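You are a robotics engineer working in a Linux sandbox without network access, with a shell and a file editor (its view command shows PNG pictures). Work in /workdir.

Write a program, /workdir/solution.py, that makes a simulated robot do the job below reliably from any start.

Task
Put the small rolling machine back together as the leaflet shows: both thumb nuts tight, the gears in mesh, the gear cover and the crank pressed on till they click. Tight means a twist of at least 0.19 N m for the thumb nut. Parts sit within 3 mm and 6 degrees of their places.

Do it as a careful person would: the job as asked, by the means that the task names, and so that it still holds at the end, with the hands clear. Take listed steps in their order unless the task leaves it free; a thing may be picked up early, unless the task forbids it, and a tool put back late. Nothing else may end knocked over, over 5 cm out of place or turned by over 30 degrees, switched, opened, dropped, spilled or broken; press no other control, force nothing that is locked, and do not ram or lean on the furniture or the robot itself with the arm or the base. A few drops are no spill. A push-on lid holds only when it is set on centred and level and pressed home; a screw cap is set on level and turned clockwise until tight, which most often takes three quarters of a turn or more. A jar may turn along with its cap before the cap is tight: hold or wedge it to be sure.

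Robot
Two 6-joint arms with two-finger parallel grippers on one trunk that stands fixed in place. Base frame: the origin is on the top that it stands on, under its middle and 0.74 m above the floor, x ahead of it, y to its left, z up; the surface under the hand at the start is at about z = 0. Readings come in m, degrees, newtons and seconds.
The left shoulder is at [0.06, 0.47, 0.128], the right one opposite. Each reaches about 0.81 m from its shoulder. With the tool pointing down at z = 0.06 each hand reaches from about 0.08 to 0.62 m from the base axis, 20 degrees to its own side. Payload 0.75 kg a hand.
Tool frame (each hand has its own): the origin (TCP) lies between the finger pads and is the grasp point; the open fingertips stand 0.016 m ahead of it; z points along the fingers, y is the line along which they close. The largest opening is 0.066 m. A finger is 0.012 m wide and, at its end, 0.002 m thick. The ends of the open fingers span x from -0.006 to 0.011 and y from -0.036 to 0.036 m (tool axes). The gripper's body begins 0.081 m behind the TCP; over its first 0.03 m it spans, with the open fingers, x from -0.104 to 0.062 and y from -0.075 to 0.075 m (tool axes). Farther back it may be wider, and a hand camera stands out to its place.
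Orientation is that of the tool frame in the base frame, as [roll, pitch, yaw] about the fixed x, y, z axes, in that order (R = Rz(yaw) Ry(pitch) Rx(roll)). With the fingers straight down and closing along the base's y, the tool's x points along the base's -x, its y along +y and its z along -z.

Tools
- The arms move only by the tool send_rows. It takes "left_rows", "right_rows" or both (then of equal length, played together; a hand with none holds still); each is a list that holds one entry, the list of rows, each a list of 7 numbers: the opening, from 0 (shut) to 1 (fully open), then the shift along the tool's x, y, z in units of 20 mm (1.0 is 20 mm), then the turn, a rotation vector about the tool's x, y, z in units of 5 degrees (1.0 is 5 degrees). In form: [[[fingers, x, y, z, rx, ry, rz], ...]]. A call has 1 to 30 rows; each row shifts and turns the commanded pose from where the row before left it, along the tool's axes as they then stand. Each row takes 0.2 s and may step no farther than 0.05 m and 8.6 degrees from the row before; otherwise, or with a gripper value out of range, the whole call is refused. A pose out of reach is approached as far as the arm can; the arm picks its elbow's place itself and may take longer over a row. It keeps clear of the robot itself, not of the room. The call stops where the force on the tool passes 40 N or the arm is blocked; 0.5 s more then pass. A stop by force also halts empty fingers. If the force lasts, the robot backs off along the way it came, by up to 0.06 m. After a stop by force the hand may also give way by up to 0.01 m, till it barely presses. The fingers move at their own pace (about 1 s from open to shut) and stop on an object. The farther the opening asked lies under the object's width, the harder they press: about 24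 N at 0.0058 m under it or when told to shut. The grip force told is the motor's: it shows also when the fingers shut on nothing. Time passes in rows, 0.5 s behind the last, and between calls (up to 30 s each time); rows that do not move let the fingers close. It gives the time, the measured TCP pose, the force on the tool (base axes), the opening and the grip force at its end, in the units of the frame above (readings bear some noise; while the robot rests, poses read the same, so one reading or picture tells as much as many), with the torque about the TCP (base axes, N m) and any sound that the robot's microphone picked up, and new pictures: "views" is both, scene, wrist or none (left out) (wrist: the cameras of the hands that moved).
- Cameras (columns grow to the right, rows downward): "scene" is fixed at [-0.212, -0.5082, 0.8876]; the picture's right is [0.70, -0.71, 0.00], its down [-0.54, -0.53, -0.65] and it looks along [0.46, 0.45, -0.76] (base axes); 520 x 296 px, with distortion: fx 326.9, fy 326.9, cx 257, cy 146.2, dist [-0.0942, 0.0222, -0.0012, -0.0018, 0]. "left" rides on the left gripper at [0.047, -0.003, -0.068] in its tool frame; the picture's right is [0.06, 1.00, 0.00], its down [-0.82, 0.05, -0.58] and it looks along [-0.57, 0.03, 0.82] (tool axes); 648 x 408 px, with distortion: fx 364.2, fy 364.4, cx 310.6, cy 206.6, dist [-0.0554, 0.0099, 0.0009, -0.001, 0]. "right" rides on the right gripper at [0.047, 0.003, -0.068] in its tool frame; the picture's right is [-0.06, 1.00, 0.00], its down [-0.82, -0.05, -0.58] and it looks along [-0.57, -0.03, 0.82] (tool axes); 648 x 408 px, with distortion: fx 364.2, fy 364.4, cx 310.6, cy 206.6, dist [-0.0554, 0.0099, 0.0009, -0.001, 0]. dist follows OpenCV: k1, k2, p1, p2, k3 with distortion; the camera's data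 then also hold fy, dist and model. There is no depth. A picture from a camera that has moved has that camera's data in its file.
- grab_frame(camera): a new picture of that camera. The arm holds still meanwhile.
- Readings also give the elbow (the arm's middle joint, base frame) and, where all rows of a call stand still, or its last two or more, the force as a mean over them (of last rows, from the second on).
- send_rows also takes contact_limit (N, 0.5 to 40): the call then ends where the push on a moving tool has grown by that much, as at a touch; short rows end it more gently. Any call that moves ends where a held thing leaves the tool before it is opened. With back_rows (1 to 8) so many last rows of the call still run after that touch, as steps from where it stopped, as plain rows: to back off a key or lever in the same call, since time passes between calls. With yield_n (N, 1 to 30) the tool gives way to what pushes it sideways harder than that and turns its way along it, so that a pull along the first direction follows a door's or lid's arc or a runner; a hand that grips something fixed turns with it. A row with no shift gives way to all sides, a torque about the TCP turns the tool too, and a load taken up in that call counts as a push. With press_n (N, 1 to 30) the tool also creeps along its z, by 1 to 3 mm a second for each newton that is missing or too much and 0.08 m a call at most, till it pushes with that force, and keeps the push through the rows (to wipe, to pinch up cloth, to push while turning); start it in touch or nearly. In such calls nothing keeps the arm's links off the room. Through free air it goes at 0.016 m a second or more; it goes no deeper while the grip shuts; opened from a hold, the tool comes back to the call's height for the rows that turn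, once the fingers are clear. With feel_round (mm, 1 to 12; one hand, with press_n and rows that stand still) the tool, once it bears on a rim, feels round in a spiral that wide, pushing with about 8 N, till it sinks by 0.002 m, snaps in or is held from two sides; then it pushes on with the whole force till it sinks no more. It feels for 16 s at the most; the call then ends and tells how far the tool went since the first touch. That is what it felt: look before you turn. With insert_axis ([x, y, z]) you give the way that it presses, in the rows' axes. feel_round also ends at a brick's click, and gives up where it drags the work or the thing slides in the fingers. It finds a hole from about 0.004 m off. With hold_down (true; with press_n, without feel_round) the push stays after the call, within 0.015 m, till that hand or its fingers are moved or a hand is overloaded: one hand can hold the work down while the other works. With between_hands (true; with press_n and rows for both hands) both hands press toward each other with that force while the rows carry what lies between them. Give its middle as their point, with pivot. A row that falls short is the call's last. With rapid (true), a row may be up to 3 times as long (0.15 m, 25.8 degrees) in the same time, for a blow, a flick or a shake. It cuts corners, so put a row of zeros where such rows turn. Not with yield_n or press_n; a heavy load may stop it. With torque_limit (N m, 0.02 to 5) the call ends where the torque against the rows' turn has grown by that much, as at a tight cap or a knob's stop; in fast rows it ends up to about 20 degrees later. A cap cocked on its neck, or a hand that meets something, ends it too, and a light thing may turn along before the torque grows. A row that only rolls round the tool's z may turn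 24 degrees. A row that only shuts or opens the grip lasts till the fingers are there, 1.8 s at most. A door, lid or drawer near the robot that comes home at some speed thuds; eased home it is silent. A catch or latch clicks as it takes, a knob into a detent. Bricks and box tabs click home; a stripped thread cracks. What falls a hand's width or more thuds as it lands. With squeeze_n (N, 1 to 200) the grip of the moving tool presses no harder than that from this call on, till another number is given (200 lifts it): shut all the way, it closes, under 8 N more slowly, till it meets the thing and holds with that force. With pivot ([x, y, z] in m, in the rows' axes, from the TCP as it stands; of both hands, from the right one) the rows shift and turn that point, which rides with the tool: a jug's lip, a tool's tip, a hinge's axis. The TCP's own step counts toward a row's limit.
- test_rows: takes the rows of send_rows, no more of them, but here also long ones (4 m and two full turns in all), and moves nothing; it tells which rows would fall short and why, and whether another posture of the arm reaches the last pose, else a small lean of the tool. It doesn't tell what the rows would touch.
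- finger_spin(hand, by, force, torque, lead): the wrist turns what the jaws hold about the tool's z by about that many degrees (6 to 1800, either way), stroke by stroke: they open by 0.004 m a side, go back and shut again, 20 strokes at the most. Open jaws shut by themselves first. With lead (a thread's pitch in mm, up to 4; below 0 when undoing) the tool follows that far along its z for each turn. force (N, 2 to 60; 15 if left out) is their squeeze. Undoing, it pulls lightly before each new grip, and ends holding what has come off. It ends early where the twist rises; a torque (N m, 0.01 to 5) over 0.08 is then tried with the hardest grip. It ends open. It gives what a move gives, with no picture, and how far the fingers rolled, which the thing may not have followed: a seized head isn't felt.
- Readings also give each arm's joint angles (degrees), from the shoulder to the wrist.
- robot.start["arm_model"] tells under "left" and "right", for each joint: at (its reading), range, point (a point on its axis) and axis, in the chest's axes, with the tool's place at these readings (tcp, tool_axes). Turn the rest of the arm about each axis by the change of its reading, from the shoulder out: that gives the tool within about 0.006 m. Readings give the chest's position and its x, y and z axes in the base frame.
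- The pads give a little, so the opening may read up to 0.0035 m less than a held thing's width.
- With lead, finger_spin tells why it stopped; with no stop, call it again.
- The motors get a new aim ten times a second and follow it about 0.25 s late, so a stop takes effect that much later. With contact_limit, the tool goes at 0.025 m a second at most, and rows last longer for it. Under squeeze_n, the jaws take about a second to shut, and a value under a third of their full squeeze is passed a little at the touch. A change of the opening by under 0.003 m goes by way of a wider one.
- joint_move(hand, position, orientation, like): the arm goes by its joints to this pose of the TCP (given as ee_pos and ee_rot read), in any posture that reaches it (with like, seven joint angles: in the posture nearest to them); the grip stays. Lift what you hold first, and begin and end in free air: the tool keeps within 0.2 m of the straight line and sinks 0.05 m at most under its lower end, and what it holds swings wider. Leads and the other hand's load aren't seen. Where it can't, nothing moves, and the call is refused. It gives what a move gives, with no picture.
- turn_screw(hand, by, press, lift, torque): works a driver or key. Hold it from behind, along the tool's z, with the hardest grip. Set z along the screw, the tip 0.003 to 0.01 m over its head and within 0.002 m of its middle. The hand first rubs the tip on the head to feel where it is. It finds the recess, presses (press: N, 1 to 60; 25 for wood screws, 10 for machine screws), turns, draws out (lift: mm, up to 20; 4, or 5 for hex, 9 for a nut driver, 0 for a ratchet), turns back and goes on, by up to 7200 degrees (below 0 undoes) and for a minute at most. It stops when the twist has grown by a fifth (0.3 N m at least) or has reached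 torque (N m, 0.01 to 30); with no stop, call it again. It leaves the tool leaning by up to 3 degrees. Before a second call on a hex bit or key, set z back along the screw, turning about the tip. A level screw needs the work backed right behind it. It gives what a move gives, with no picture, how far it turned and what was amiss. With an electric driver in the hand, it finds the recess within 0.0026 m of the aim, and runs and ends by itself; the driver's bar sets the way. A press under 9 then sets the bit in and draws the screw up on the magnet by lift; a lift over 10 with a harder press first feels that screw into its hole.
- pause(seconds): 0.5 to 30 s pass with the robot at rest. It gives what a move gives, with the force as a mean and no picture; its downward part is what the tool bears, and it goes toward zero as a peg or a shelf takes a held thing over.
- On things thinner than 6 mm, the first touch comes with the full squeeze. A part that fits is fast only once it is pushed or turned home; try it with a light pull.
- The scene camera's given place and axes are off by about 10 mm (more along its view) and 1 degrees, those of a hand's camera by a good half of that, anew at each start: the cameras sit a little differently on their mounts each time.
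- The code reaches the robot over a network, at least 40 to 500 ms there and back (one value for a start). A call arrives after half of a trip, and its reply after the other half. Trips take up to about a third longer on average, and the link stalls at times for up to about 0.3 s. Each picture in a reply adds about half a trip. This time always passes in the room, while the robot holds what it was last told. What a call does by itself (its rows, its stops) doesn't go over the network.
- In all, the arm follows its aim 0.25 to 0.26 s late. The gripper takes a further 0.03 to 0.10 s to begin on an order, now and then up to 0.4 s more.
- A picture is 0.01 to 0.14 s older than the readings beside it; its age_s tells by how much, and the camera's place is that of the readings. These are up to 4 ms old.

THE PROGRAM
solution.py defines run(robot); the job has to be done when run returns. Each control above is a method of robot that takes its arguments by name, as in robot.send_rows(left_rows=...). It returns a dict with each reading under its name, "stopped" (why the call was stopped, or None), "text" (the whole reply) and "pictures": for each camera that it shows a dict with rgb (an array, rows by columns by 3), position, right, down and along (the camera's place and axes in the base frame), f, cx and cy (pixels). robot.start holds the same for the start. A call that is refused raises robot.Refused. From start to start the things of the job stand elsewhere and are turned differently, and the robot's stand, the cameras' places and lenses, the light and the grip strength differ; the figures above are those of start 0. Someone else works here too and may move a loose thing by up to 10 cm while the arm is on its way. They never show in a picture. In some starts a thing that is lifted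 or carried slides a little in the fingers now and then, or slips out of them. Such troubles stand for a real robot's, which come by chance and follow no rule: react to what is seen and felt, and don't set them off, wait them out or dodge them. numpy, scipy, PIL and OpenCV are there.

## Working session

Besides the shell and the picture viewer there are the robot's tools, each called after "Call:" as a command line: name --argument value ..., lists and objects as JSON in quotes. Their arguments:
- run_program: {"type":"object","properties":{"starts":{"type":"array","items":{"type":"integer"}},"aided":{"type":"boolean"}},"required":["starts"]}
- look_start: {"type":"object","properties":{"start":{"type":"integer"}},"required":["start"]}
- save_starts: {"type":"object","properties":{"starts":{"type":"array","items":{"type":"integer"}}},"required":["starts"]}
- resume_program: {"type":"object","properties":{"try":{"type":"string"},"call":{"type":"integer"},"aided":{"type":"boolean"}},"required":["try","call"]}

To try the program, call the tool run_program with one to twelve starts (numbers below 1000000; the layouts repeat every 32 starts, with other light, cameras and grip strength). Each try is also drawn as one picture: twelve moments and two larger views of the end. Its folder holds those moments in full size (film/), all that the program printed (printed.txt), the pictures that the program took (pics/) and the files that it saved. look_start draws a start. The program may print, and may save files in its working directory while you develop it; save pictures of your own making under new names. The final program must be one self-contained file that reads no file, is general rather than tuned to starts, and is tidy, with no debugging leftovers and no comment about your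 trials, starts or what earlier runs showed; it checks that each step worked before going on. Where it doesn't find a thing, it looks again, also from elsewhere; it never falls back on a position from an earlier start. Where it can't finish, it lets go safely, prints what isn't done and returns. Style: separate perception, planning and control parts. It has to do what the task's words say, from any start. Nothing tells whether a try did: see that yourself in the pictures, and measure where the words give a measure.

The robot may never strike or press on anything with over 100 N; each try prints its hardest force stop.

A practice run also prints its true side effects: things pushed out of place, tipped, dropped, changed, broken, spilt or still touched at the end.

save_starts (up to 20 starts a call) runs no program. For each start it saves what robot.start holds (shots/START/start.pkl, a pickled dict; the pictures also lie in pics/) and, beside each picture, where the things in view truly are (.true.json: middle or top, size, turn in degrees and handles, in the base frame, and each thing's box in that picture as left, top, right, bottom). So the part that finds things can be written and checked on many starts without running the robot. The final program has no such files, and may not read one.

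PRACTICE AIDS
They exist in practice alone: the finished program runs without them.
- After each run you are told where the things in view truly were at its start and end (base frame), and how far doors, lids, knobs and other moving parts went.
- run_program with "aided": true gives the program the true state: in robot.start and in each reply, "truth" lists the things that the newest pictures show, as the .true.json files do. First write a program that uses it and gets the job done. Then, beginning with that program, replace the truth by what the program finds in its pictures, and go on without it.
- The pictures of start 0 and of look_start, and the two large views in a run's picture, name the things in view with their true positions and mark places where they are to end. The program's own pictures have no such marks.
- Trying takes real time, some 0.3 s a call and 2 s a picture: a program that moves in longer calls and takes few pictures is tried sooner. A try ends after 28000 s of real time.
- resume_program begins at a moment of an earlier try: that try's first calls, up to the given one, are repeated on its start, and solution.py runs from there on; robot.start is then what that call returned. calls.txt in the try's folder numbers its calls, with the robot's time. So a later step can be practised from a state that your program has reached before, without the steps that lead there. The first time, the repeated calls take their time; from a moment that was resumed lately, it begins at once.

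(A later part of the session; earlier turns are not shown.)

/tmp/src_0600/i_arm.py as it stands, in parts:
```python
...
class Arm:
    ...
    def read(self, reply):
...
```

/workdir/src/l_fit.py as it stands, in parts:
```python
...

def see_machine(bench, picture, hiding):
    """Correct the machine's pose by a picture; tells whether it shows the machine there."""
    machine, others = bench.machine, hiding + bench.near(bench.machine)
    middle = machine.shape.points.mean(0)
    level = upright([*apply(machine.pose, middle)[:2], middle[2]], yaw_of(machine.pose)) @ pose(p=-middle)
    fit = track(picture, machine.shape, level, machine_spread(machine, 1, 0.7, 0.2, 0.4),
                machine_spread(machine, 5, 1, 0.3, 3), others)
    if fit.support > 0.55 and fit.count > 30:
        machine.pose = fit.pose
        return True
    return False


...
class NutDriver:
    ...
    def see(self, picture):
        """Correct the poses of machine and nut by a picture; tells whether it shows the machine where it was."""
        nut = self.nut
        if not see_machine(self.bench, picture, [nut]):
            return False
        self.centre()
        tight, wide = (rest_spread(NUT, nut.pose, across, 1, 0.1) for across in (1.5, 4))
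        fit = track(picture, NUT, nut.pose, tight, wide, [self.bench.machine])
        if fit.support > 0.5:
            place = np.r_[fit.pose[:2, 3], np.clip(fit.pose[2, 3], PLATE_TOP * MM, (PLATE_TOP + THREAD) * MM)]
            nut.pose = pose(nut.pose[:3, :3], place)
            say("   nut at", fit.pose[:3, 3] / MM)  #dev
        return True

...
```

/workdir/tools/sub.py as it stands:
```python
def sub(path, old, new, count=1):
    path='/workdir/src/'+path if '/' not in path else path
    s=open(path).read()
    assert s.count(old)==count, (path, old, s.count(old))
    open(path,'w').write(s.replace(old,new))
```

Call:
run_program --starts '[33,34,65,66,67,68,69,70]' --aided true

```text
start 33: the program ran to its end; ended at 1437 s after 821 calls; force stops 0; side effects: none; picture: runs/054_start33/film.png
truly, at the start (base frame, m): end housing middle [0.266, 0.06, 0.078], turned -100.0 degrees; long roller middle [0.276, 0.415, 0.093], turned -71.0 degrees; short roller middle [0.296, 0.358, 0.085], turned -71.0 degrees; side plate middle [0.318, -0.108, 0.015], turned -107.0 degrees; blue wiper middle [0.21, 0.392, 0.066], turned -71.0 degrees; spacer tube middle [0.315, 0.301, 0.075], turned -71.0 degrees; nylon bush middle [0.217, -0.067, 0.007], turned 115.0 degrees; brass gear middle [0.324, 0.184, 0.005], turned -103.0 degrees; blue wiper middle [0.229, 0.336, 0.066], turned -71.0 degrees; spacer tube middle [0.249, 0.279, 0.075], turned -71.0 degrees; nylon bush middle [0.156, 0.069, 0.007], turned -66.0 degrees; brass gear middle [0.405, 0.031, 0.005], turned 25.0 degrees; thumb nut middle [0.274, 0.181, 0.009], turned 83.0 degrees; gear cover middle [0.312, -0.245, 0.013], turned -74.0 degrees; crank middle [0.401, 0.221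, 0.018], turned 95.0 degrees; pine rest middle [0.318, -0.108, 0.006], turned -107.0 degrees
truly, at the end (base frame, m): end housing middle [0.263, 0.061, 0.078], turned -101.0 degrees; long roller middle [0.26, 0.048, 0.099], turned -116.0 degrees; short roller middle [0.265, 0.074, 0.091], turned -180.0 degrees; side plate middle [0.263, 0.061, 0.139], turned -101.0 degrees; blue wiper middle [0.269, 0.093, 0.074], turned -101.0 degrees; spacer tube middle [0.252, 0.008, 0.081], turned 48.0 degrees; blue wiper middle [0.257, 0.029, 0.074], turned -101.0 degrees; spacer tube middle [0.273, 0.114, 0.081], turned -97.0 degrees; thumb nut middle [0.253, 0.008, 0.15], turned -135.0 degrees; thumb nut middle [0.273, 0.114, 0.15], turned -71.0 degrees; gear cover middle [0.263, 0.061, 0.155], turned -101.0 degrees; crank middle [0.254, 0.016, 0.187], turned -101.0 degrees; clear barrel middle [0.29, -0.51, 0.056], turned -90.0 degrees; knurled head middle [0.28, -0.43, 0.011], turned -90.0 degrees; teal end cap middle [0.27, -0.365, 0.008], turned 90.0 degrees; pine parts block middle [0.257, 0.351, 0.02], turned -71.0 degrees

start 34: the program ran to its end; ended at 2545 s after 1504 calls; force stops 0; side effects: none; picture: runs/054_start34/film.png
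truly, at the start (base frame, m): end housing middle [0.201, 0.124, 0.078], turned -76.0 degrees; long roller middle [0.244, 0.393, 0.093], turned -101.0 degrees; short roller middle [0.232, 0.334, 0.085], turned -101.0 degrees; side plate middle [0.295, -0.035, 0.015], turned -64.0 degrees; blue wiper middle [0.175, 0.406, 0.066], turned -101.0 degrees; spacer tube middle [0.221, 0.275, 0.075], turned -101.0 degrees; nylon bush middle [0.112, 0.203, 0.007], turned 27.0 degrees; blue wiper middle [0.164, 0.348, 0.066], turned -101.0 degrees; spacer tube middle [0.152, 0.289, 0.075], turned -101.0 degrees; nylon bush middle [0.361, 0.118, 0.007], turned 30.0 degrees; brass gear middle [0.295, 0.089, 0.005], turned 68.0 degrees; thumb nut middle [0.447, -0.123, 0.009], turned 163.0 degrees; thumb nut middle [0.304, -0.206, 0.009], turned -78.0 degrees; gear cover middle [0.093, -0.082, 0.013], turned -85.0 degrees; crank middle [0.217, 0.501, 0.018], turned -154.0 degrees; extruder leaflet middle [0.514, -0.65, 0.133], turned -90.0 degrees
truly, at the end (base frame, m): end housing middle [0.198, 0.125, 0.078], turned -79.0 degrees; long roller middle [0.2, 0.112, 0.099], turned -168.0 degrees; short roller middle [0.195, 0.139, 0.091], turned -169.0 degrees; side plate middle [0.197, 0.126, 0.139], turned -79.0 degrees; blue wiper middle [0.191, 0.157, 0.074], turned -79.0 degrees; spacer tube middle [0.208, 0.073, 0.081], turned -156.0 degrees; blue wiper middle [0.204, 0.094, 0.074], turned 101.0 degrees; spacer tube middle [0.187, 0.179, 0.081], turned 10.0 degrees; thumb nut middle [0.187, 0.178, 0.15], turned -40.0 degrees; thumb nut middle [0.208, 0.073, 0.15], turned -101.0 degrees; gear cover middle [0.197, 0.126, 0.155], turned -79.0 degrees; crank middle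 [0.207, 0.08, 0.187], turned -79.0 degrees; knurled head middle [0.23, -0.43, 0.011], turned -90.0 degrees; teal end cap middle [0.22, -0.365, 0.008], turned 90.0 degrees; pine parts block middle [0.197, 0.343, 0.02], turned -102.0 degrees; extruder leaflet middle [0.514, -0.65, 0.133], turned -90.0 degrees

start 65: the program ran to its end; ended at 1859 s after 931 calls; force stops 0; side effects: none; picture: runs/054_start65/film.png
truly, at the start (base frame, m): end housing middle [0.266, 0.06, 0.078], turned -100.0 degrees; long roller middle [0.276, 0.415, 0.093], turned -71.0 degrees; short roller middle [0.296, 0.358, 0.085], turned -71.0 degrees; side plate middle [0.318, -0.108, 0.015], turned -107.0 degrees; blue wiper middle [0.21, 0.392, 0.066], turned -71.0 degrees; spacer tube middle [0.315, 0.301, 0.075], turned -71.0 degrees; nylon bush middle [0.217, -0.067, 0.007], turned 115.0 degrees; brass gear middle [0.324, 0.184, 0.005], turned -103.0 degrees; blue wiper middle [0.229, 0.336, 0.066], turned -71.0 degrees; spacer tube middle [0.249, 0.279, 0.075], turned -71.0 degrees; nylon bush middle [0.156, 0.069, 0.007], turned -66.0 degrees; brass gear middle [0.405, 0.031, 0.005], turned 25.0 degrees; thumb nut middle [0.254, -0.319, 0.009], turned -103.0 degrees; thumb nut middle [0.274, 0.181, 0.009], turned 83.0 degrees; gear cover middle [0.312, -0.245, 0.013], turned -74.0 degrees; crank middle [0.401, 0.221, 0.018], turned 95.0 degrees
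truly, at the end (base frame, m): end housing middle [0.265, 0.062, 0.078], turned -99.0 degrees; long roller middle [0.263, 0.049, 0.099], turned -98.0 degrees; short roller middle [0.267, 0.075, 0.091], turned -147.0 degrees; side plate middle [0.265, 0.062, 0.139], turned -99.0 degrees; blue wiper middle [0.27, 0.093, 0.074], turned -99.0 degrees; spacer tube middle [0.256, 0.009, 0.081], turned 47.0 degrees; blue wiper middle [0.259, 0.031, 0.074], turned -99.0 degrees; spacer tube middle [0.273, 0.115, 0.081], turned -115.0 degrees; thumb nut middle [0.273, 0.115, 0.15], turned -45.0 degrees; thumb nut middle [0.256, 0.009, 0.15], turned 38.0 degrees; gear cover middle [0.265, 0.062, 0.155], turned 80.0 degrees; crank middle [0.257, 0.017, 0.187], turned -99.0 degrees; clear barrel middle [0.29, -0.51, 0.056], turned -90.0 degrees; knurled head middle [0.28, -0.43, 0.011], turned -90.0 degrees; teal end cap middle [0.27, -0.365, 0.008], turned 90.0 degrees; pine parts block middle [0.259, 0.349, 0.02], turned -71.0 degrees

start 66: the program ran to its end; ended at 3081 s after 1776 calls; force stops 0; side effects: none; picture: runs/054_start66/film.png
truly, at the start (base frame, m): end housing middle [0.201, 0.124, 0.078], turned -76.0 degrees; long roller middle [0.244, 0.393, 0.093], turned -101.0 degrees; short roller middle [0.232, 0.334, 0.085], turned -101.0 degrees; side plate middle [0.295, -0.035, 0.015], turned -64.0 degrees; blue wiper middle [0.175, 0.406, 0.066], turned -101.0 degrees; spacer tube middle [0.221, 0.275, 0.075], turned -101.0 degrees; brass gear middle [0.252, -0.314, 0.005], turned 121.0 degrees; blue wiper middle [0.164, 0.348, 0.066], turned -101.0 degrees; spacer tube middle [0.152, 0.289, 0.075], turned -101.0 degrees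; nylon bush middle [0.361, 0.118, 0.007], turned 30.0 degrees; brass gear middle [0.295, 0.089, 0.005], turned 68.0 degrees; thumb nut middle [0.447, -0.123, 0.009], turned 163.0 degrees; thumb nut middle [0.304, -0.206, 0.009], turned -78.0 degrees; gear cover middle [0.093, -0.082, 0.013], turned -85.0 degrees; crank middle [0.217, 0.501, 0.018], turned -154.0 degrees; clear barrel middle [0.24, -0.51, 0.056], turned -90.0 degrees
truly, at the end (base frame, m): end housing middle [0.2, 0.128, 0.078], turned -76.0 degrees; long roller middle [0.203, 0.115, 0.099], turned -137.0 degrees; short roller middle [0.197, 0.14, 0.091], turned -154.0 degrees; side plate middle [0.2, 0.128, 0.139], turned -76.0 degrees; blue wiper middle [0.192, 0.159, 0.074], turned -75.0 degrees; spacer tube middle [0.213, 0.076, 0.081], turned -128.0 degrees; blue wiper middle [0.208, 0.096, 0.074], turned 104.0 degrees; spacer tube middle [0.187, 0.18, 0.081], turned 32.0 degrees; thumb nut middle [0.187, 0.18, 0.15], turned 144.0 degrees; thumb nut middle [0.213, 0.075, 0.15], turned -41.0 degrees; gear cover middle [0.2, 0.128, 0.155], turned -76.0 degrees; crank middle [0.211, 0.083, 0.187], turned -76.0 degrees; clear barrel middle [0.24, -0.51, 0.056], turned -90.0 degrees; pine parts block middle [0.197, 0.341, 0.02], turned -101.0 degrees; brass die middle [0.14, -0.52, 0.006], turned -90.0 degrees; extruder leaflet middle [0.514, -0.65, 0.133], turned -90.0 degrees

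start 67: the program ran to its end; ended at 3347 s after 1796 calls; force stops 0; side effects: none; picture: runs/054_start67/film.png
truly, at the start (base frame, m): end housing middle [0.109, 0.181, 0.078], turned -26.0 degrees; long roller middle [0.274, 0.409, 0.093], turned -99.0 degrees; short roller middle [0.265, 0.35, 0.085], turned -99.0 degrees; side plate middle [0.389, -0.097, 0.015], turned -100.0 degrees; blue wiper middle [0.205, 0.421, 0.066], turned -99.0 degrees; spacer tube middle [0.255, 0.291, 0.075], turned -99.0 degrees; nylon bush middle [0.213, 0.209, 0.007], turned 42.0 degrees; brass gear middle [0.126, -0.062, 0.005], turned -22.0 degrees; blue wiper middle [0.196, 0.361, 0.066], turned -99.0 degrees; spacer tube middle [0.186, 0.302, 0.075], turned -99.0 degrees; nylon bush middle [0.415, 0.06, 0.007], turned -10.0 degrees; brass gear middle [0.302, -0.088, 0.005], turned -103.0 degrees; thumb nut middle [0.361, 0.125, 0.009], turned -131.0 degrees; thumb nut middle [0.16, 0.003, 0.009], turned 95.0 degrees; gear cover middle [0.207, 0.061, 0.013], turned 173.0 degrees; crank middle [0.331, 0.037, 0.018], turned 56.0 degrees
truly, at the end (base frame, m): end housing middle [0.114, 0.193, 0.078], turned -30.0 degrees; long roller middle [0.126, 0.186, 0.099], turned -147.0 degrees; short roller middle [0.103, 0.199, 0.091], turned 176.0 degrees; side plate middle [0.114, 0.194, 0.139], turned -30.0 degrees; blue wiper middle [0.086, 0.209, 0.074], turned 150.0 degrees; spacer tube middle [0.067, 0.22, 0.081], turned -92.0 degrees; blue wiper middle [0.142, 0.178, 0.074], turned 151.0 degrees; spacer tube middle [0.161, 0.166, 0.081], turned -76.0 degrees; thumb nut middle [0.161, 0.166, 0.15], turned 173.0 degrees; thumb nut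 middle [0.067, 0.22, 0.15], turned 37.0 degrees; gear cover middle [0.114, 0.194, 0.155], turned 150.0 degrees; crank middle [0.154, 0.17, 0.187], turned -30.0 degrees; clear barrel middle [0.29, -0.51, 0.056], turned -90.0 degrees; knurled head middle [0.28, -0.43, 0.011], turned -90.0 degrees; teal end cap middle [0.27, -0.365, 0.008], turned 90.0 degrees; pine parts block middle [0.227, 0.357, 0.02], turned -99.0 degrees

start 68: the program ran to its end; ended at 2463 s after 1222 calls; force stops 0; side effects: none; picture: runs/054_start68/film.png
truly, at the start (base frame, m): end housing middle [0.235, 0.121, 0.078], turned 15.0 degrees; long roller middle [0.41, 0.357, 0.093], turned -97.0 degrees; short roller middle [0.403, 0.297, 0.085], turned -97.0 degrees; side plate middle [0.367, -0.053, 0.015], turned -90.0 degrees; blue wiper middle [0.341, 0.366, 0.066], turned -97.0 degrees; spacer tube middle [0.395, 0.238, 0.075], turned -97.0 degrees; nylon bush middle [0.218, 0.328, 0.007], turned -42.0 degrees; brass gear middle [0.297, -0.235, 0.005], turned -161.0 degrees; blue wiper middle [0.333, 0.306, 0.066], turned -97.0 degrees; spacer tube middle [0.326, 0.247, 0.075], turned -97.0 degrees; nylon bush middle [0.264, 0.03, 0.007], turned -103.0 degrees; brass gear middle [0.236, -0.02, 0.005], turned -22.0 degrees; thumb nut middle [0.123, -0.302, 0.009], turned -95.0 degrees; thumb nut middle [0.417, -0.278, 0.009], turned 151.0 degrees; gear cover middle [0.272, -0.104, 0.013], turned 145.0 degrees; crank middle [0.395, 0.078, 0.018], turned 45.0 degrees
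truly, at the end (base frame, m): end housing middle [0.233, 0.126, 0.078], turned 14.0 degrees; long roller middle [0.246, 0.13, 0.099], turned -93.0 degrees; short roller middle [0.22, 0.123, 0.091], turned -63.0 degrees; side plate middle [0.233, 0.127, 0.139], turned 14.0 degrees; blue wiper middle [0.264, 0.134, 0.074], turned 14.0 degrees; spacer tube middle [0.285, 0.14, 0.081], turned -48.0 degrees; blue wiper middle [0.202, 0.119, 0.074], turned -166.0 degrees; spacer tube middle [0.18, 0.114, 0.081], turned -62.0 degrees; thumb nut middle [0.18, 0.114, 0.15], turned 139.0 degrees; thumb nut middle [0.285, 0.139, 0.15], turned -76.0 degrees; gear cover middle [0.233, 0.127, 0.155], turned -166.0 degrees; crank middle [0.278, 0.138, 0.187], turned 14.0 degrees; clear barrel middle [0.29, -0.51, 0.056], turned -90.0 degrees; knurled head middle [0.28, -0.43, 0.011], turned -90.0 degrees; teal end cap middle [0.27, -0.365, 0.008], turned 90.0 degrees; white piston middle [0.19, -0.39, 0.008], turned -90.0 degrees

start 69: the program ran to its end; ended at 1449 s after 705 calls; force stops 0; side effects: none; picture: runs/054_start69/film.png
truly, at the start (base frame, m): end housing middle [0.185, 0.114, 0.078], turned -74.0 degrees; long roller middle [0.309, 0.5, 0.093], turned -90.0 degrees; short roller middle [0.309, 0.44, 0.085], turned -90.0 degrees; side plate middle [0.31, 0.008, 0.015], turned -89.0 degrees; blue wiper middle [0.239, 0.503, 0.066], turned -90.0 degrees; spacer tube middle [0.309, 0.38, 0.075], turned -90.0 degrees; nylon bush middle [0.106, 0.117, 0.007], turned 108.0 degrees; brass gear middle [0.384, 0.02, 0.005], turned 84.0 degrees; blue wiper middle [0.239, 0.441, 0.066], turned -90.0 degrees; spacer tube middle [0.239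, 0.38, 0.075], turned -90.0 degrees; nylon bush middle [0.292, 0.187, 0.007], turned -14.0 degrees; brass gear middle [0.2, 0.272, 0.005], turned 134.0 degrees; thumb nut middle [0.008, 0.184, 0.009], turned -47.0 degrees; thumb nut middle [0.292, 0.278, 0.009], turned -39.0 degrees; gear cover middle [0.162, -0.198, 0.013], turned 5.0 degrees; crank middle [0.348, 0.166, 0.018], turned 97.0 degrees
truly, at the end (base frame, m): end housing middle [0.186, 0.117, 0.078], turned -78.0 degrees; long roller middle [0.188, 0.103, 0.099], turned -168.0 degrees; short roller middle [0.183, 0.13, 0.091], turned -168.0 degrees; side plate middle [0.186, 0.117, 0.139], turned -79.0 degrees; blue wiper middle [0.192, 0.085, 0.074], turned -78.0 degrees; spacer tube middle [0.175, 0.17, 0.081], turned -136.0 degrees; nylon bush middle [0.183, 0.13, 0.143], turned -137.0 degrees; brass gear middle [0.384, 0.02, 0.005], turned 84.0 degrees; blue wiper middle [0.179, 0.148, 0.074], turned -78.0 degrees; spacer tube middle [0.197, 0.064, 0.081], turned -139.0 degrees; nylon bush middle [0.188, 0.104, 0.143], turned -13.0 degrees; thumb nut middle [0.196, 0.064, 0.15], turned -46.0 degrees; thumb nut middle [0.175, 0.169, 0.15], turned -104.0 degrees; gear cover middle [0.162, -0.198, 0.013], turned 5.0 degrees; crank middle [0.348, 0.166, 0.018], turned 97.0 degrees; clear barrel middle [0.24, -0.41, 0.056], turned -90.0 degrees

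start 70: the program ran to its end; ended at 1620 s after 828 calls; force stops 0; side effects: none; picture: runs/054_start70/film.png
truly, at the start (base frame, m): end housing middle [0.295, 0.129, 0.078], turned 84.0 degrees; long roller middle [0.366, 0.406, 0.093], turned -82.0 degrees; short roller middle [0.374, 0.346, 0.085], turned -82.0 degrees; side plate middle [0.382, -0.12, 0.015], turned -88.0 degrees; blue wiper middle [0.296, 0.396, 0.066], turned -82.0 degrees; spacer tube middle [0.383, 0.287, 0.075], turned -82.0 degrees; nylon bush middle [0.369, 0.044, 0.007], turned 142.0 degrees; brass gear middle [0.375, 0.1, 0.005], turned -143.0 degrees; blue wiper middle [0.305, 0.336, 0.066], turned -82.0 degrees; spacer tube middle [0.314, 0.277, 0.075], turned -82.0 degrees; nylon bush middle [0.176, 0.27, 0.007], turned 29.0 degrees; brass gear middle [0.178, 0.059, 0.005], turned -123.0 degrees; thumb nut middle [0.188, -0.043, 0.009], turned -150.0 degrees; thumb nut middle [0.167, -0.247, 0.009], turned 73.0 degrees; gear cover middle [0.258, -0.199, 0.013], turned 160.0 degrees; crank middle [0.109, 0.196, 0.018], turned 102.0 degrees
truly, at the end (base frame, m): end housing middle [0.293, 0.129, 0.078], turned 83.0 degrees; long roller middle [0.294, 0.143, 0.099], turned -127.0 degrees; short roller middle [0.291, 0.116, 0.091], turned -157.0 degrees; side plate middle [0.293, 0.129, 0.139], turned -97.0 degrees; blue wiper middle [0.296, 0.161, 0.074], turned 83.0 degrees; spacer tube middle [0.3, 0.182, 0.081], turned -139.0 degrees; blue wiper middle [0.289, 0.097, 0.074], turned -97.0 degrees; spacer tube middle [0.287, 0.075, 0.081], turned -138.0 degrees; thumb nut middle [0.299, 0.183, 0.15], turned -164.0 degrees; thumb nut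 middle [0.287, 0.075, 0.15], turned 51.0 degrees; gear cover middle [0.293, 0.129, 0.155], turned 83.0 degrees; crank middle [0.298, 0.175, 0.187], turned 83.0 degrees; clear barrel middle [0.29, -0.51, 0.056], turned -90.0 degrees; knurled head middle [0.28, -0.43, 0.011], turned -90.0 degrees; pine parts block middle [0.338, 0.342, 0.02], turned -82.0 degrees; teal end cap middle [0.27, -0.365, 0.008], turned 90.0 degrees
```

```bash
cd /workdir; python tools/sm.py 054 2>&1 | cut -c1-260 | head -120
```

```text
054_start33 |0 L p26:2 |1 L |2 L18 |3 L-18 p26:5 |4 L9 |5 L |6 R-9 |7 L-17 |8 L9 |9 R s10 <anew>@544 s2 |10 L18 chk(0.85,-2.8) s10 <anew>@675 s2 |11 L-9 |12 L |13 R-18 |14 L |15 => done 821 clock 1437 wall 1236 cpu 83 MB 466
054_start34 |0 L9 |1 L9 |2 L30 p26:40 <the blue wiper does not go in pass_gate<run>@463 p26:39 |3 L-18 |4 L9 |5 L18 |6 L p140:2 |7 L9 |8 L9 |9 R-9 s10 <anew>@1156 s2 |10 R put0 L1 chk(0.89,-2.8) s12 |11 L9 |12 R put0 L |13 L |14 L9 chk(0.73,2.0) |15 => done 15
054_start65 |0 L |1 L-3 chk(0.72,-2.5) |2 L18 |3 L-18 |4 L9 |5 L |6 R-9 |7 L-18 |8 L9 |9 R #stop@396 DROPPED@396 ex0.87 FOUND@409 L18 #stop@420 DROPPED@420 ex0.85 FOUND@433 L-24 chk(0.88,-1.9) s17 <anew>@589 s2 |10 R42 put90 L-30 chk(0.85,-2.6) s10 <anew>@747 
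054_start66 |0 L9 |1 L18 |2 L30 p26:40 <the blue wiper does not go in pass_gate<run>@454 p26:40 <the blue wiper does not go in pass_gate<run>@750 p26:18 |3 L-18 chk(0.95,1.9) |4 L9 |5 L18 |6 L |7 L9 |8 L9 |9 R-9 s20 |10 R-9 put0 L1 chk(0.81,-1.8) s13 |11 L9 |1
054_start67 |0 L |1 L8 |2 L18 chk(0.70,-2.4) chk(0.72,-1.9) |3 L9 p26:40 <the blue wiper does not go in pass_gate<run>@534 <there is no free way for the left arm go<gets_to>@534 <blocked>@539x4 p26:36 <the blue wiper does not go in pass_gate<run>@798 p26:40 <t
054_start68 |0 L |1 L |2 L9 chk(0.76,-2.0) chk(0.75,-1.8) |3 L9 p26:2 chk(0.92,-2.2) chk(0.93,-2.6) |4 L p156:2 |5 L |6 L-9 p140:5 |7 L9 p142:2 |8 L9 |9 R9 put0 L9 #stop@446 DROPPED@446 ex0.84 FOUND@465 MISSING@479 ex0.89 FOUND@489 R-9 put0 L-9 chk(0.87,-1.8) 
054_start69 |0 L |1 L |2 L6 |3 L-9 |4 L |5 L |6 L |7 L9 p142:2 |8 L24 |9 L chk(0.89,-2.4) s12 |10 L chk(0.81,-2.9) s8 <anew>@618 <the fingers do not find the thumb nut take_hold<stroke>@621 ex0.89 FOUND@636 s1 <anew>@652 <the fingers do not find the thumb nut 
054_start70 |0 L |1 L |2 L9 |3 L9 |4 L |5 L |6 L30 |7 L9 |8 L9 |9 L chk(0.84,-2.1) s11 <anew>@495 s2 |10 R-18 s10 <anew>@647 s2 |11 L |12 L-30 |13 R8 put0 L18 |14 L |15 chk(0.54,0.4) => done 828 clock 1620 wall 1303 cpu 81 MB 407
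```

```bash
cd /workdir; grep -v confirm runs/054_start69/log.txt | awk '/STATE step 10/,0' | cut -c1-170 | tail -110 | head -120
```

```text
512 STATE step 10 thumb nut clock 990 wall 839 cpu 59
512 plans thumb nut ['0.1', 'inf']
515 retook aim [ 0.27 -0.3   0.63  0.79 -0.52 -0.16] [ 0.2  -0.3   0.35  0.42 -0.07 -0.26]
516    loc 96 sees thumb nut 0.9 109 [ 1.  -0.4 -0.5 -0.  -0.   0. ]
519    loc 97 sees thumb nut 0.81 107 [-0.5  0.2  1.  -0.1 -0.1  0. ]
522 pick left thumb nut tilt -0 lean 0 [ 0.13  0.14 -0.04 -0.12 -0.11 -0.12] open 0.0236 33.3 [-0.9  0.4  4.1]
524    trk 98 see_load thumb nut 0.92 77 [ 0.4  0.  -0.5 -0.1  0.7  0. ]
524 inspection [0. 0. 0.] cost 0.72
526    trk 99 see_load thumb nut 0.82 77 [-0. -0.  0.  0. -0. -0.]
526    trk 99 see_machine machine10 0.81 280 [-0.6  0.6  0.4  0.1  0.   0. ]
531    hover [ -0.36  -0.4  159.14  -0.02  -0.01  -0.03] [-1.1  1.  -1.5]
532    PECK 156 [  0.28  -0.3  153.46  -0.02  -0.31   0.02] [-0.4  0.   0.2]
533    on [  0.07  -0.28 150.06  -0.01  -0.31   0.05] [ 0.  -0.1  1.1]
534    seat 3 [  0.22  -0.4  146.58  -0.1   -0.21   0.07] [ 0.3 -0.9  5.1]
540    trk 100 see_machine machine10 0.84 513 [-1.5 -0.  -0.   0.2  0.3  0. ]
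540 CHECK thumb nut 0.81 [ 0.29  1.07 -2.89  0.23  0.46 -0.  ] 111
540 stroke plans ['1.0', '10.6'] (22, np.float64(0.0))
543    trk 101 see_machine machine10 0.97 30 [ 0.5  0.4  0.2  0.  -0.   0. ]
543 anew 0 [ -1.42  -1.08 -30.35]
546    trk 102 see_machine machine10 1.0 34 [ 0.6  0.3  0.5 -0.  -0.   0.1]
546    trk 102 see thumb nut 0.73 108 [-1.6 -0.  -0.9 -0.  -0.   0. ]
546    nut at [174.65 168.06 145.49]
549    trk 103 see_machine machine10 0.92 36 [ 0.   0.   0.1 -0.1  0.   0.1]
549    trk 103 see thumb nut 0.65 107 [-1.5  0.2  0.9 -0.  -0.  -0. ]
549    nut at [175.02 167.97 146.38]
553   stroke 315 {'torque_limit': 0.15}  [-0.18  0.    0.07] [ 0.4 -1.2  2.2] 0.0236
557    trk 104 see_machine machine10 0.97 31 [-0.1  0.   0.  -0.   0.   0.1]
557    trk 104 see thumb nut 0.66 107 [-0.2 -0.4  0.3  0.   0.   0. ]
557    nut at [175.11 166.64 146.73]
562   stroke 315 {'torque_limit': 0.15}  [-0.05 -0.11  0.04] [-1.6 -2.6 -1.3] 0.0228
566    trk 105 see_machine machine10 0.87 45 [-0.1  0.   0.1  0.  -0.1 -0.1]
566    trk 105 see thumb nut 0.68 107 [-0.5 -0.2 -1.3  0.   0.  -0. ]
566    nut at [175.19 167.22 145.45]
573   stroke 315 {'torque_limit': 0.15}  [ 0.03 -0.06  0.08] [ 0.4 -0.6 -0.3] 0.0232
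577    trk 106 see_machine machine10 1.0 35 [ 0.1 -0.3 -0.   0.   0.  -0.3]
577    trk 106 see thumb nut 0.71 106 [-0.6 -0.1 -1.2  0.   0.   0. ]
577    nut at [175.26 167.17 144.3 ]
583   stroke 315 {'torque_limit': 0.15}  [ 0.03 -0.1   0.04] [ 1.1 -1.6  0.4] 0.0238
587    trk 107 see_machine machine10 0.97 35 [-0.5  0.  -0.3 -0.   0.   0.1]
587    trk 107 see thumb nut 0.7 103 [-0.3 -0.2 -0.5  0.   0.   0. ]
587    nut at [175.15 167.28 143.84]
593   stroke 315 {'torque_limit': 0.15}  [-0.05 -0.02  0.12] [-1.4  4.1 -0.7] 0.0236
597    trk 108 see_machine machine10 0.97 37 [-0.   0.5 -0.5  0.  -0.  -0.5]
597    trk 108 see thumb nut 0.75 107 [-0.2 -0.1 -0.9  0.   0.   0. ]
597    nut at [176.12 167.54 142.93]
601   stroke 315 {'torque_limit': 0.15}  [-0.01 -0.05  0.09] [-1.5  1.4 -5.2] 0.0228
605    trk 109 see_machine machine10 0.94 35 [-0.3  0.7 -0.1  0.1  0.  -0.9]
605    trk 109 see thumb nut 0.78 100 [-0.5 -0.3 -1.3  0.   0.   0. ]
605    nut at [177.16 168.39 141.59]
608   stroke 180 {'torque_limit': 0.15}  [-0.17 -0.09  0.08] [ 1.  -1.3 -7.2] 0.0234
611    trk 110 see_machine machine10 0.97 42 [-0.2  0.1 -0.   0.  -0.1  0.3]
611    trk 110 see thumb nut 0.74 107 [-1.1  0.2 -1.6 -0.  -0.  -0. ]
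611    nut at [177.   169.58 140.44]
615   stroke 47 {'torque_limit': 0.22}  [-0.18 -0.09  0.08] [-0.7  2.9 -0.3] 0.0232
618    trk 111 see_machine machine10 0.89 28 [ 0.1 -0.1  0.2 -0.  -0.  -0.1]
618 NOTE anew 0 [0.46 0.15 0.63]
621    trk 112 see_machine machine10 0.96 25 [ 0.2 -0.1  0.4 -0.   0.  -0. ]
621 NOTE Trouble('the fingers do not find the thumb nut') @ take_hold:2850 < stroke:2855 < drive:2802 < run:2771
624    trk 113 see_machine machine10 0.92 26 [ 0.1  0.   0.4  0.   0.  -0.1]
630 sweep left 0.664
636 EXAMINED machine 3 0.89 [187.98 115.99   0.92   0.42   0.11 -78.28] [188.54 113.91   0.67  -0.23  -0.25 -78.34]
636 FOUND machine [188.47 114.4    0.     0.     0.   -78.34]
636 stroke plans ['1.0', 'inf'] (22, np.float64(0.0))
639    trk 120 see_machine machine10 0.94 35 [-0.9  0.2  0.4 -0.  -0.  -0.1]
639    trk 120 see thumb nut 0.77 107 [-0.8 -0.1 -1.3 -0.  -0.   0. ]
639    nut at [177.2  169.   140.69]
639 anew 0 [ -0.38   2.76 -30.99]
642    trk 121 see_machine machine10 1.0 34 [ 0.1 -0.1  0.4 -0.  -0.   0.1]
642    trk 121 see thumb nut 0.78 107 [-0.6 -0.1 -0.9 -0.  -0.   0. ]
642    nut at [177.18 168.77 141.1 ]
645    trk 122 see_machine machine10 1.0 29 [-0.  -0.1 -0.2 -0.1 -0.   0.2]
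649   stroke 47 {'torque_limit': 0.22}  [-0.09 -0.23  0.06] [-0.1  2.  -3.3] 0.023
652    trk 123 see_machine machine10 0.96 28 [-0.1  0.  -0.  -0.   0.   0.1]
652 NOTE anew 0 [-0.16 -0.68  0.95]
655    trk 124 see_machine machine10 0.96 25 [0.1 0.1 0.5 0.  0.  0. ]
655 NOTE Trouble('the fingers do not find the thumb nut') @ take_hold:2850 < stroke:2855 < drive:2802 < run:2771
658    trk 125 see_machine machine10 1.0 25 [-0.  -0.1  0.1 -0.   0.   0. ]
664 sweep left 0.664
670 EXAMINED machine 3 0.88 [188.17 115.87   1.11   0.37  -0.01 -78.39] [188.49 114.15   0.48  -0.15  -0.32 -78.33]
670 FOUND machine [188.26 114.62   0.     0.     0.   -78.33]
670 stroke plans ['1.0', 'inf'] (22, np.float64(0.0))
673    trk 132 see_machine machine10 1.0 39 [-0.6  0.5  0.1  0.  -0.1 -0.1]
673    trk 132 see thumb nut 0.71 107 [-1.1  0.  -2.2 -0.  -0.   0. ]
673    nut at [177.26 169.37 139.8 ]
673 anew 0 [  0.07   4.33 -28.58]
676    trk 133 see_machine machine10 0.97 36 [ 0.1  0.   0.1 -0.  -0.1  0.1]
676    trk 133 see thumb nut 0.78 107 [-0.4 -0.3 -0.8  0.   0.  -0. ]
676    nut at [177.23 168.52 141.16]
679    trk 134 see_machine machine10 1.0 34 [-0.2 -0.2 -0.1 -0.   0.   0. ]
679    trk 134 see thumb nut 0.74 107 [-0.1 -0.3 -0.3  0.   0.  -0. ]
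679    nut at [177.2  168.37 141.71]
683   stroke 47 {'torque_limit': 0.22}  [ 0.01 -0.13  0.16] [-0.9  0.9  0.7] 0.0228
686    trk 135 see_machine machine10 1.0 30 [-0.   0.1 -0.1 -0.   0.  -0. ]
686 NOTE anew 0 [0.16 0.31 0.06]
689    trk 136 see_machine machine10 0.92 25 [ 0.1  0.   0.3 -0.   0.  -0.1]
689 NOTE Trouble('the fingers do not find the thumb nut') @ take_hold:2850 < stroke:2855 < drive:2802 < run:2771
692    trk 137 see_machine machine10 1.0 25 [ 0.2 -0.2  0.  -0.   0.  -0.1]
698 sweep left 0.664
704 EXAMINED machine 3 0.86 [188.04 116.07   1.     0.44   0.06 -78.45] [188.35 114.52   0.96  -0.24  -0.25 -78.32]
704 FOUND machine [188.29 115.03   0.     0.     0.   -78.32]
704 RESULT failed at 10 Trouble('the thumb nut does not get tight') @ run:2780 < do:2924 < assemble:2904 < run:2899 < run:3134
704 STATE failed clock 1434 wall 1226 cpu 106
705 END clock 1449 wall 1231 cpu 106 MB 447
```

```bash
cd /workdir; cat > /tmp/e.py <<'EOF'
exec(open('tools/sub.py').read())
sub('l_fit.py','def see_machine(bench, picture, hiding):','def see_machine(bench, picture, hiding, least=30):')
sub('l_fit.py','fit.support > 0.55 and fit.count > 30','fit.support > 0.55 and fit.count > least')
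sub('l_fit.py','see_machine(self.bench, picture, [nut])','see_machine(self.bench, picture, [nut], least=10)')
EOF
python /tmp/e.py; grep -v confirm runs/054_start34/log.txt | awk '/STATE step 2 /,/STATE step 3 /' | cut -c1-150 | head -70; python tools/sm.py 054 2>&1 | grep start67 | cut -c260-900
```

```text
127 STATE step 2 blue wiper clock 229 wall 186 cpu 26
127 plans blue wiper ['1.7', 'inf']
127 plans blue wiper ['inf', 'inf', '8.9']
127 plans blue wiper ['4.9', 'inf']
127 plans blue wiper ['2.5', 'inf']
130    loc 41 sees blue wiper 1.0 118 [-0.5 -0.8  0.3  0.6  0.1  0.8]
133    loc 42 sees blue wiper 0.97 52 [ 0.7  0.2  1.8 -0.   0.1 -0.2]
136 pick left blue wiper tilt 30 lean 1 [ 0.18 -0.51 -0.53 -0.15 -0.04 -0.13] open 0.0189 33.4 [0.7 1.  2.4]
138    trk 43 see_load blue wiper 0.85 51 [-0.8 -0.1 -1.3 -0.1  0.7 -0.1]
138 inspection [ -0.05 -29.98  25.  ] cost 2.92
140    trk 44 see_load blue wiper 0.55 52 [-0.8  0.   0.1 -0.  -0.  -0. ]
140    trk 44 see_machine machine2 0.79 63 [-0.9  0.3 -0.1 -0.   0.   0. ]
146    hover [ 0.04 -0.45 27.22 -0.11  0.15  0.06] [ 0.  -1.9 -0.3]
147    PECK 26 [ 1.15  0.11 23.85 -0.1  -0.16  0.02] [ 1.4 -2.9  2.4]
148    on [ 1.02  0.04 23.75 -0.1  -0.16  0.02] [ 1.  -3.1  7.7]
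151    hover [-0.09  0.29 28.15  0.06  0.05 -0.04] [ 0.8 -4.   0. ]
152    PECK 26 [ 1.87  0.43 25.19 -0.01 -0.37 -0.03] [ 0.2 -0.6  1.1]
153    on [ 1.95  0.9  24.01  0.09 -0.67 -0.03] [ 2.1 -4.2 11.3]
154 inspection [ -0.02 -30.01  25.  ] cost 3.05
156    trk 45 see_load blue wiper 0.59 52 [-0.1 -0.   0.   0.   0.   0. ]
156    trk 45 see_machine machine2 0.83 64 [ 0.  -0.1 -0.  -0.1  0.1 -0.2]
162    hover [-0.15 -0.45 28.92  0.08  0.06  0.86] [-0.5  1.9 -0.9]
163    PECK 26 [ 0.7   0.79 23.88  0.01 -0.25  1.09] [-0.2 -0.2  3.6]
164    on [ 0.48  0.73 23.78  0.01 -0.25  1.1 ] [ 1.8 -2.7 11.1]
166    hover [-0.43 -0.27 27.91  0.07  0.04 -1.01] [-0.1  0.2  0. ]
167    PECK 26 [-0.19  0.1  23.98  0.08 -0.07 -1.05] [-0.3 -2.1  5.3]
168    on [-0.28  0.15 23.86  0.08 -0.17 -1.03] [ 0.2 -3.9 10.2]
169 inspection [ -0.04 -30.05  25.  ] cost 3.06
171    trk 46 see_load blue wiper 0.52 51 [-2.8 -0.2  1.6  0.1  1.3  0.2]
171    trk 46 see_machine machine2 0.87 70 [ 0.1  0.6  0.3 -0.1  0.   0.1]
180    hover [-1.48  0.75 28.31  0.01  0.17  0.1 ] [ 1.  -2.3  1.5]
181    PECK 26 [-1.    0.77 24.94  0.1  -0.04  0.01] [ 1.9 -1.1  6.7]
188    hover [ 0.43 -0.49 28.47  0.01 -0.04 -0.1 ] [0.5 0.3 0.5]
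189    PECK 26 [ 0.3  -0.29 25.16  0.01 -0.04 -0.06] [ 1.3 -3.4 10.2]
190 inspection [ -0.01 -30.04  25.  ] cost 3.11
192    trk 47 see_load blue wiper 0.63 51 [-0.5  0.1 -1.4 -0.1  0.2 -0.2]
192    trk 47 see_machine machine2 0.82 72 [-0.4 -0.5 -0.1 -0.1  0.  -0.1]
201    hover [-0.32  1.05 30.97  0.04  0.02  0.05] [-0.6  1.7 -2.1]
202    PECK 26 [ 0.73  1.3  24.    0.06 -0.29 -0.04] [ 1.8 -3.2  8.6]
203    on [ 0.53  1.29 23.97  0.06 -0.4  -0.12] [ 0.5 -2.5 11.6]
204    hover [-0.38 -0.65 30.19  0.14  0.02  1.21] [-1.1  4.4 -0.9]
205    PECK 26 [-1.79 -0.42 23.99  0.15  0.11  1.1 ] [ 1.6 -2.7  9.4]
206    on [-1.7  -0.46 23.95  0.16 -0.1   1.12] [ 0.3 -1.5  8.7]
207 inspection [ -0.01 -30.03  25.  ] cost 2.97
209    trk 48 see_load blue wiper 0.62 51 [ 0.   0.  -0.1 -0.  -0.   0. ]
209    trk 48 see_machine machine2 0.8 59 [ 0.1 -0.  -0.1  0.  -0.   0. ]
214    hover [ 0.71  0.99 27.84  0.12  0.17 -1.03] [ 1.3 -2.8 -0.3]
215    PECK 26 [ 0.14  1.42 23.91  0.13  0.06 -1.06] [ 1.  -2.8  5.7]
216    on [-0.04  1.5  23.89  0.14 -0.04 -1.04] [-0.8  0.4  7. ]
223    hover [-1.3   0.42 29.25 -0.04 -0.07  0.08] [-0.4  0.8 -1. ]
224    PECK 26 [-0.23  0.84 24.7  -0.03 -0.28  0.05] [-0.1 -0.5  1.6]
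225    on [ 0.    1.17 23.87  0.06 -0.28  0.02] [ 0.7 -2.7  9.6]
226 inspection [  0.   -29.99  25.  ] cost 3.20
228    trk 49 see_load blue wiper 0.59 51 [ 0.   0.   0.1  0.  -0.   0. ]
228    trk 49 see_machine machine2 0.85 56 [ 0.1  0.   0.2  0.   0.  -0.1]
232    hover [ 0.99 -1.18 29.85  0.04  0.01 -0.06] [-1.1  3.7 -0.1]
233    PECK 26 [ 0.95 -1.09 24.03  0.05 -0.1  -0.07] [ 0.6 -1.4  0.5]
234    on [ 0.89 -0.98 23.53  0.05 -0.1  -0.06] [ 1.6 -2.1  9.7]
239    hover [-0.04  1.31 29.07 -0.14  0.08  0.05] [-0.4  1.  -0.2]
240    PECK 26 [ 1.95  1.17 24.16 -0.04 -0.33 -0.11] [0.7 0.  1.7]
241    on [ 2.12  1.32 23.55  0.05 -0.42  0.06] [ 0.2 -1.2  7.8]
242 inspection [ -0.01 -29.99  25.  ] cost 3.21
244    trk 50 see_load blue wiper 0.61 51 [ 0. -0.  0.  0. -0.  0.]
244    trk 50 see_machine machine2 0.85 57 [-0.1 -0.   0.3  0.   0.   0.1]
250    hover [-1.2  -0.96 29.75  0.07  0.03  0.98] [-0.9  1.5 -0.9]
251    PECK 26 [ 0.81 -0.52 23.73  0.1  -0.48  0.9 ] [-0.3 -1.1  0.9]
252    on [ 0.63 -0.44 23.42  0.1  -0.59  0.91] [ 1.5 -3.7 10.6]
254    hover [ 1.1  -0.43 30.48  0.15 -0.2  -1.06] [-1.1  3.3 -2.2]
255    PECK 26 [ 3.36 -0.07 23.64  0.07 -0.41 -1.13] [-0.1 -0.1  2.2]
256    on [ 3.37 -0.04 23.32  0.07 -0.51 -1.11] [ 1.3 -1.5 10.6]
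the blue wiper does not go in pass_gate<run>@1078 put0 MISSING@1094 ex0.91 FOUND@1104 L30 chk(0.75,-2.1) chk(0.73,-2.7) |4 L18 |5 L9 |6 R put0 L |7 L18 |8 L9 |9 L chk(0.93,-1.8) s13 |10 L9 chk(0.87,-2.9) s21 |11 L |12 L-9 |13 L |14 L |15 chk(0.59,-0.4) => done 1796 clock 3347 wall 2719 cpu 211 MB 400
```

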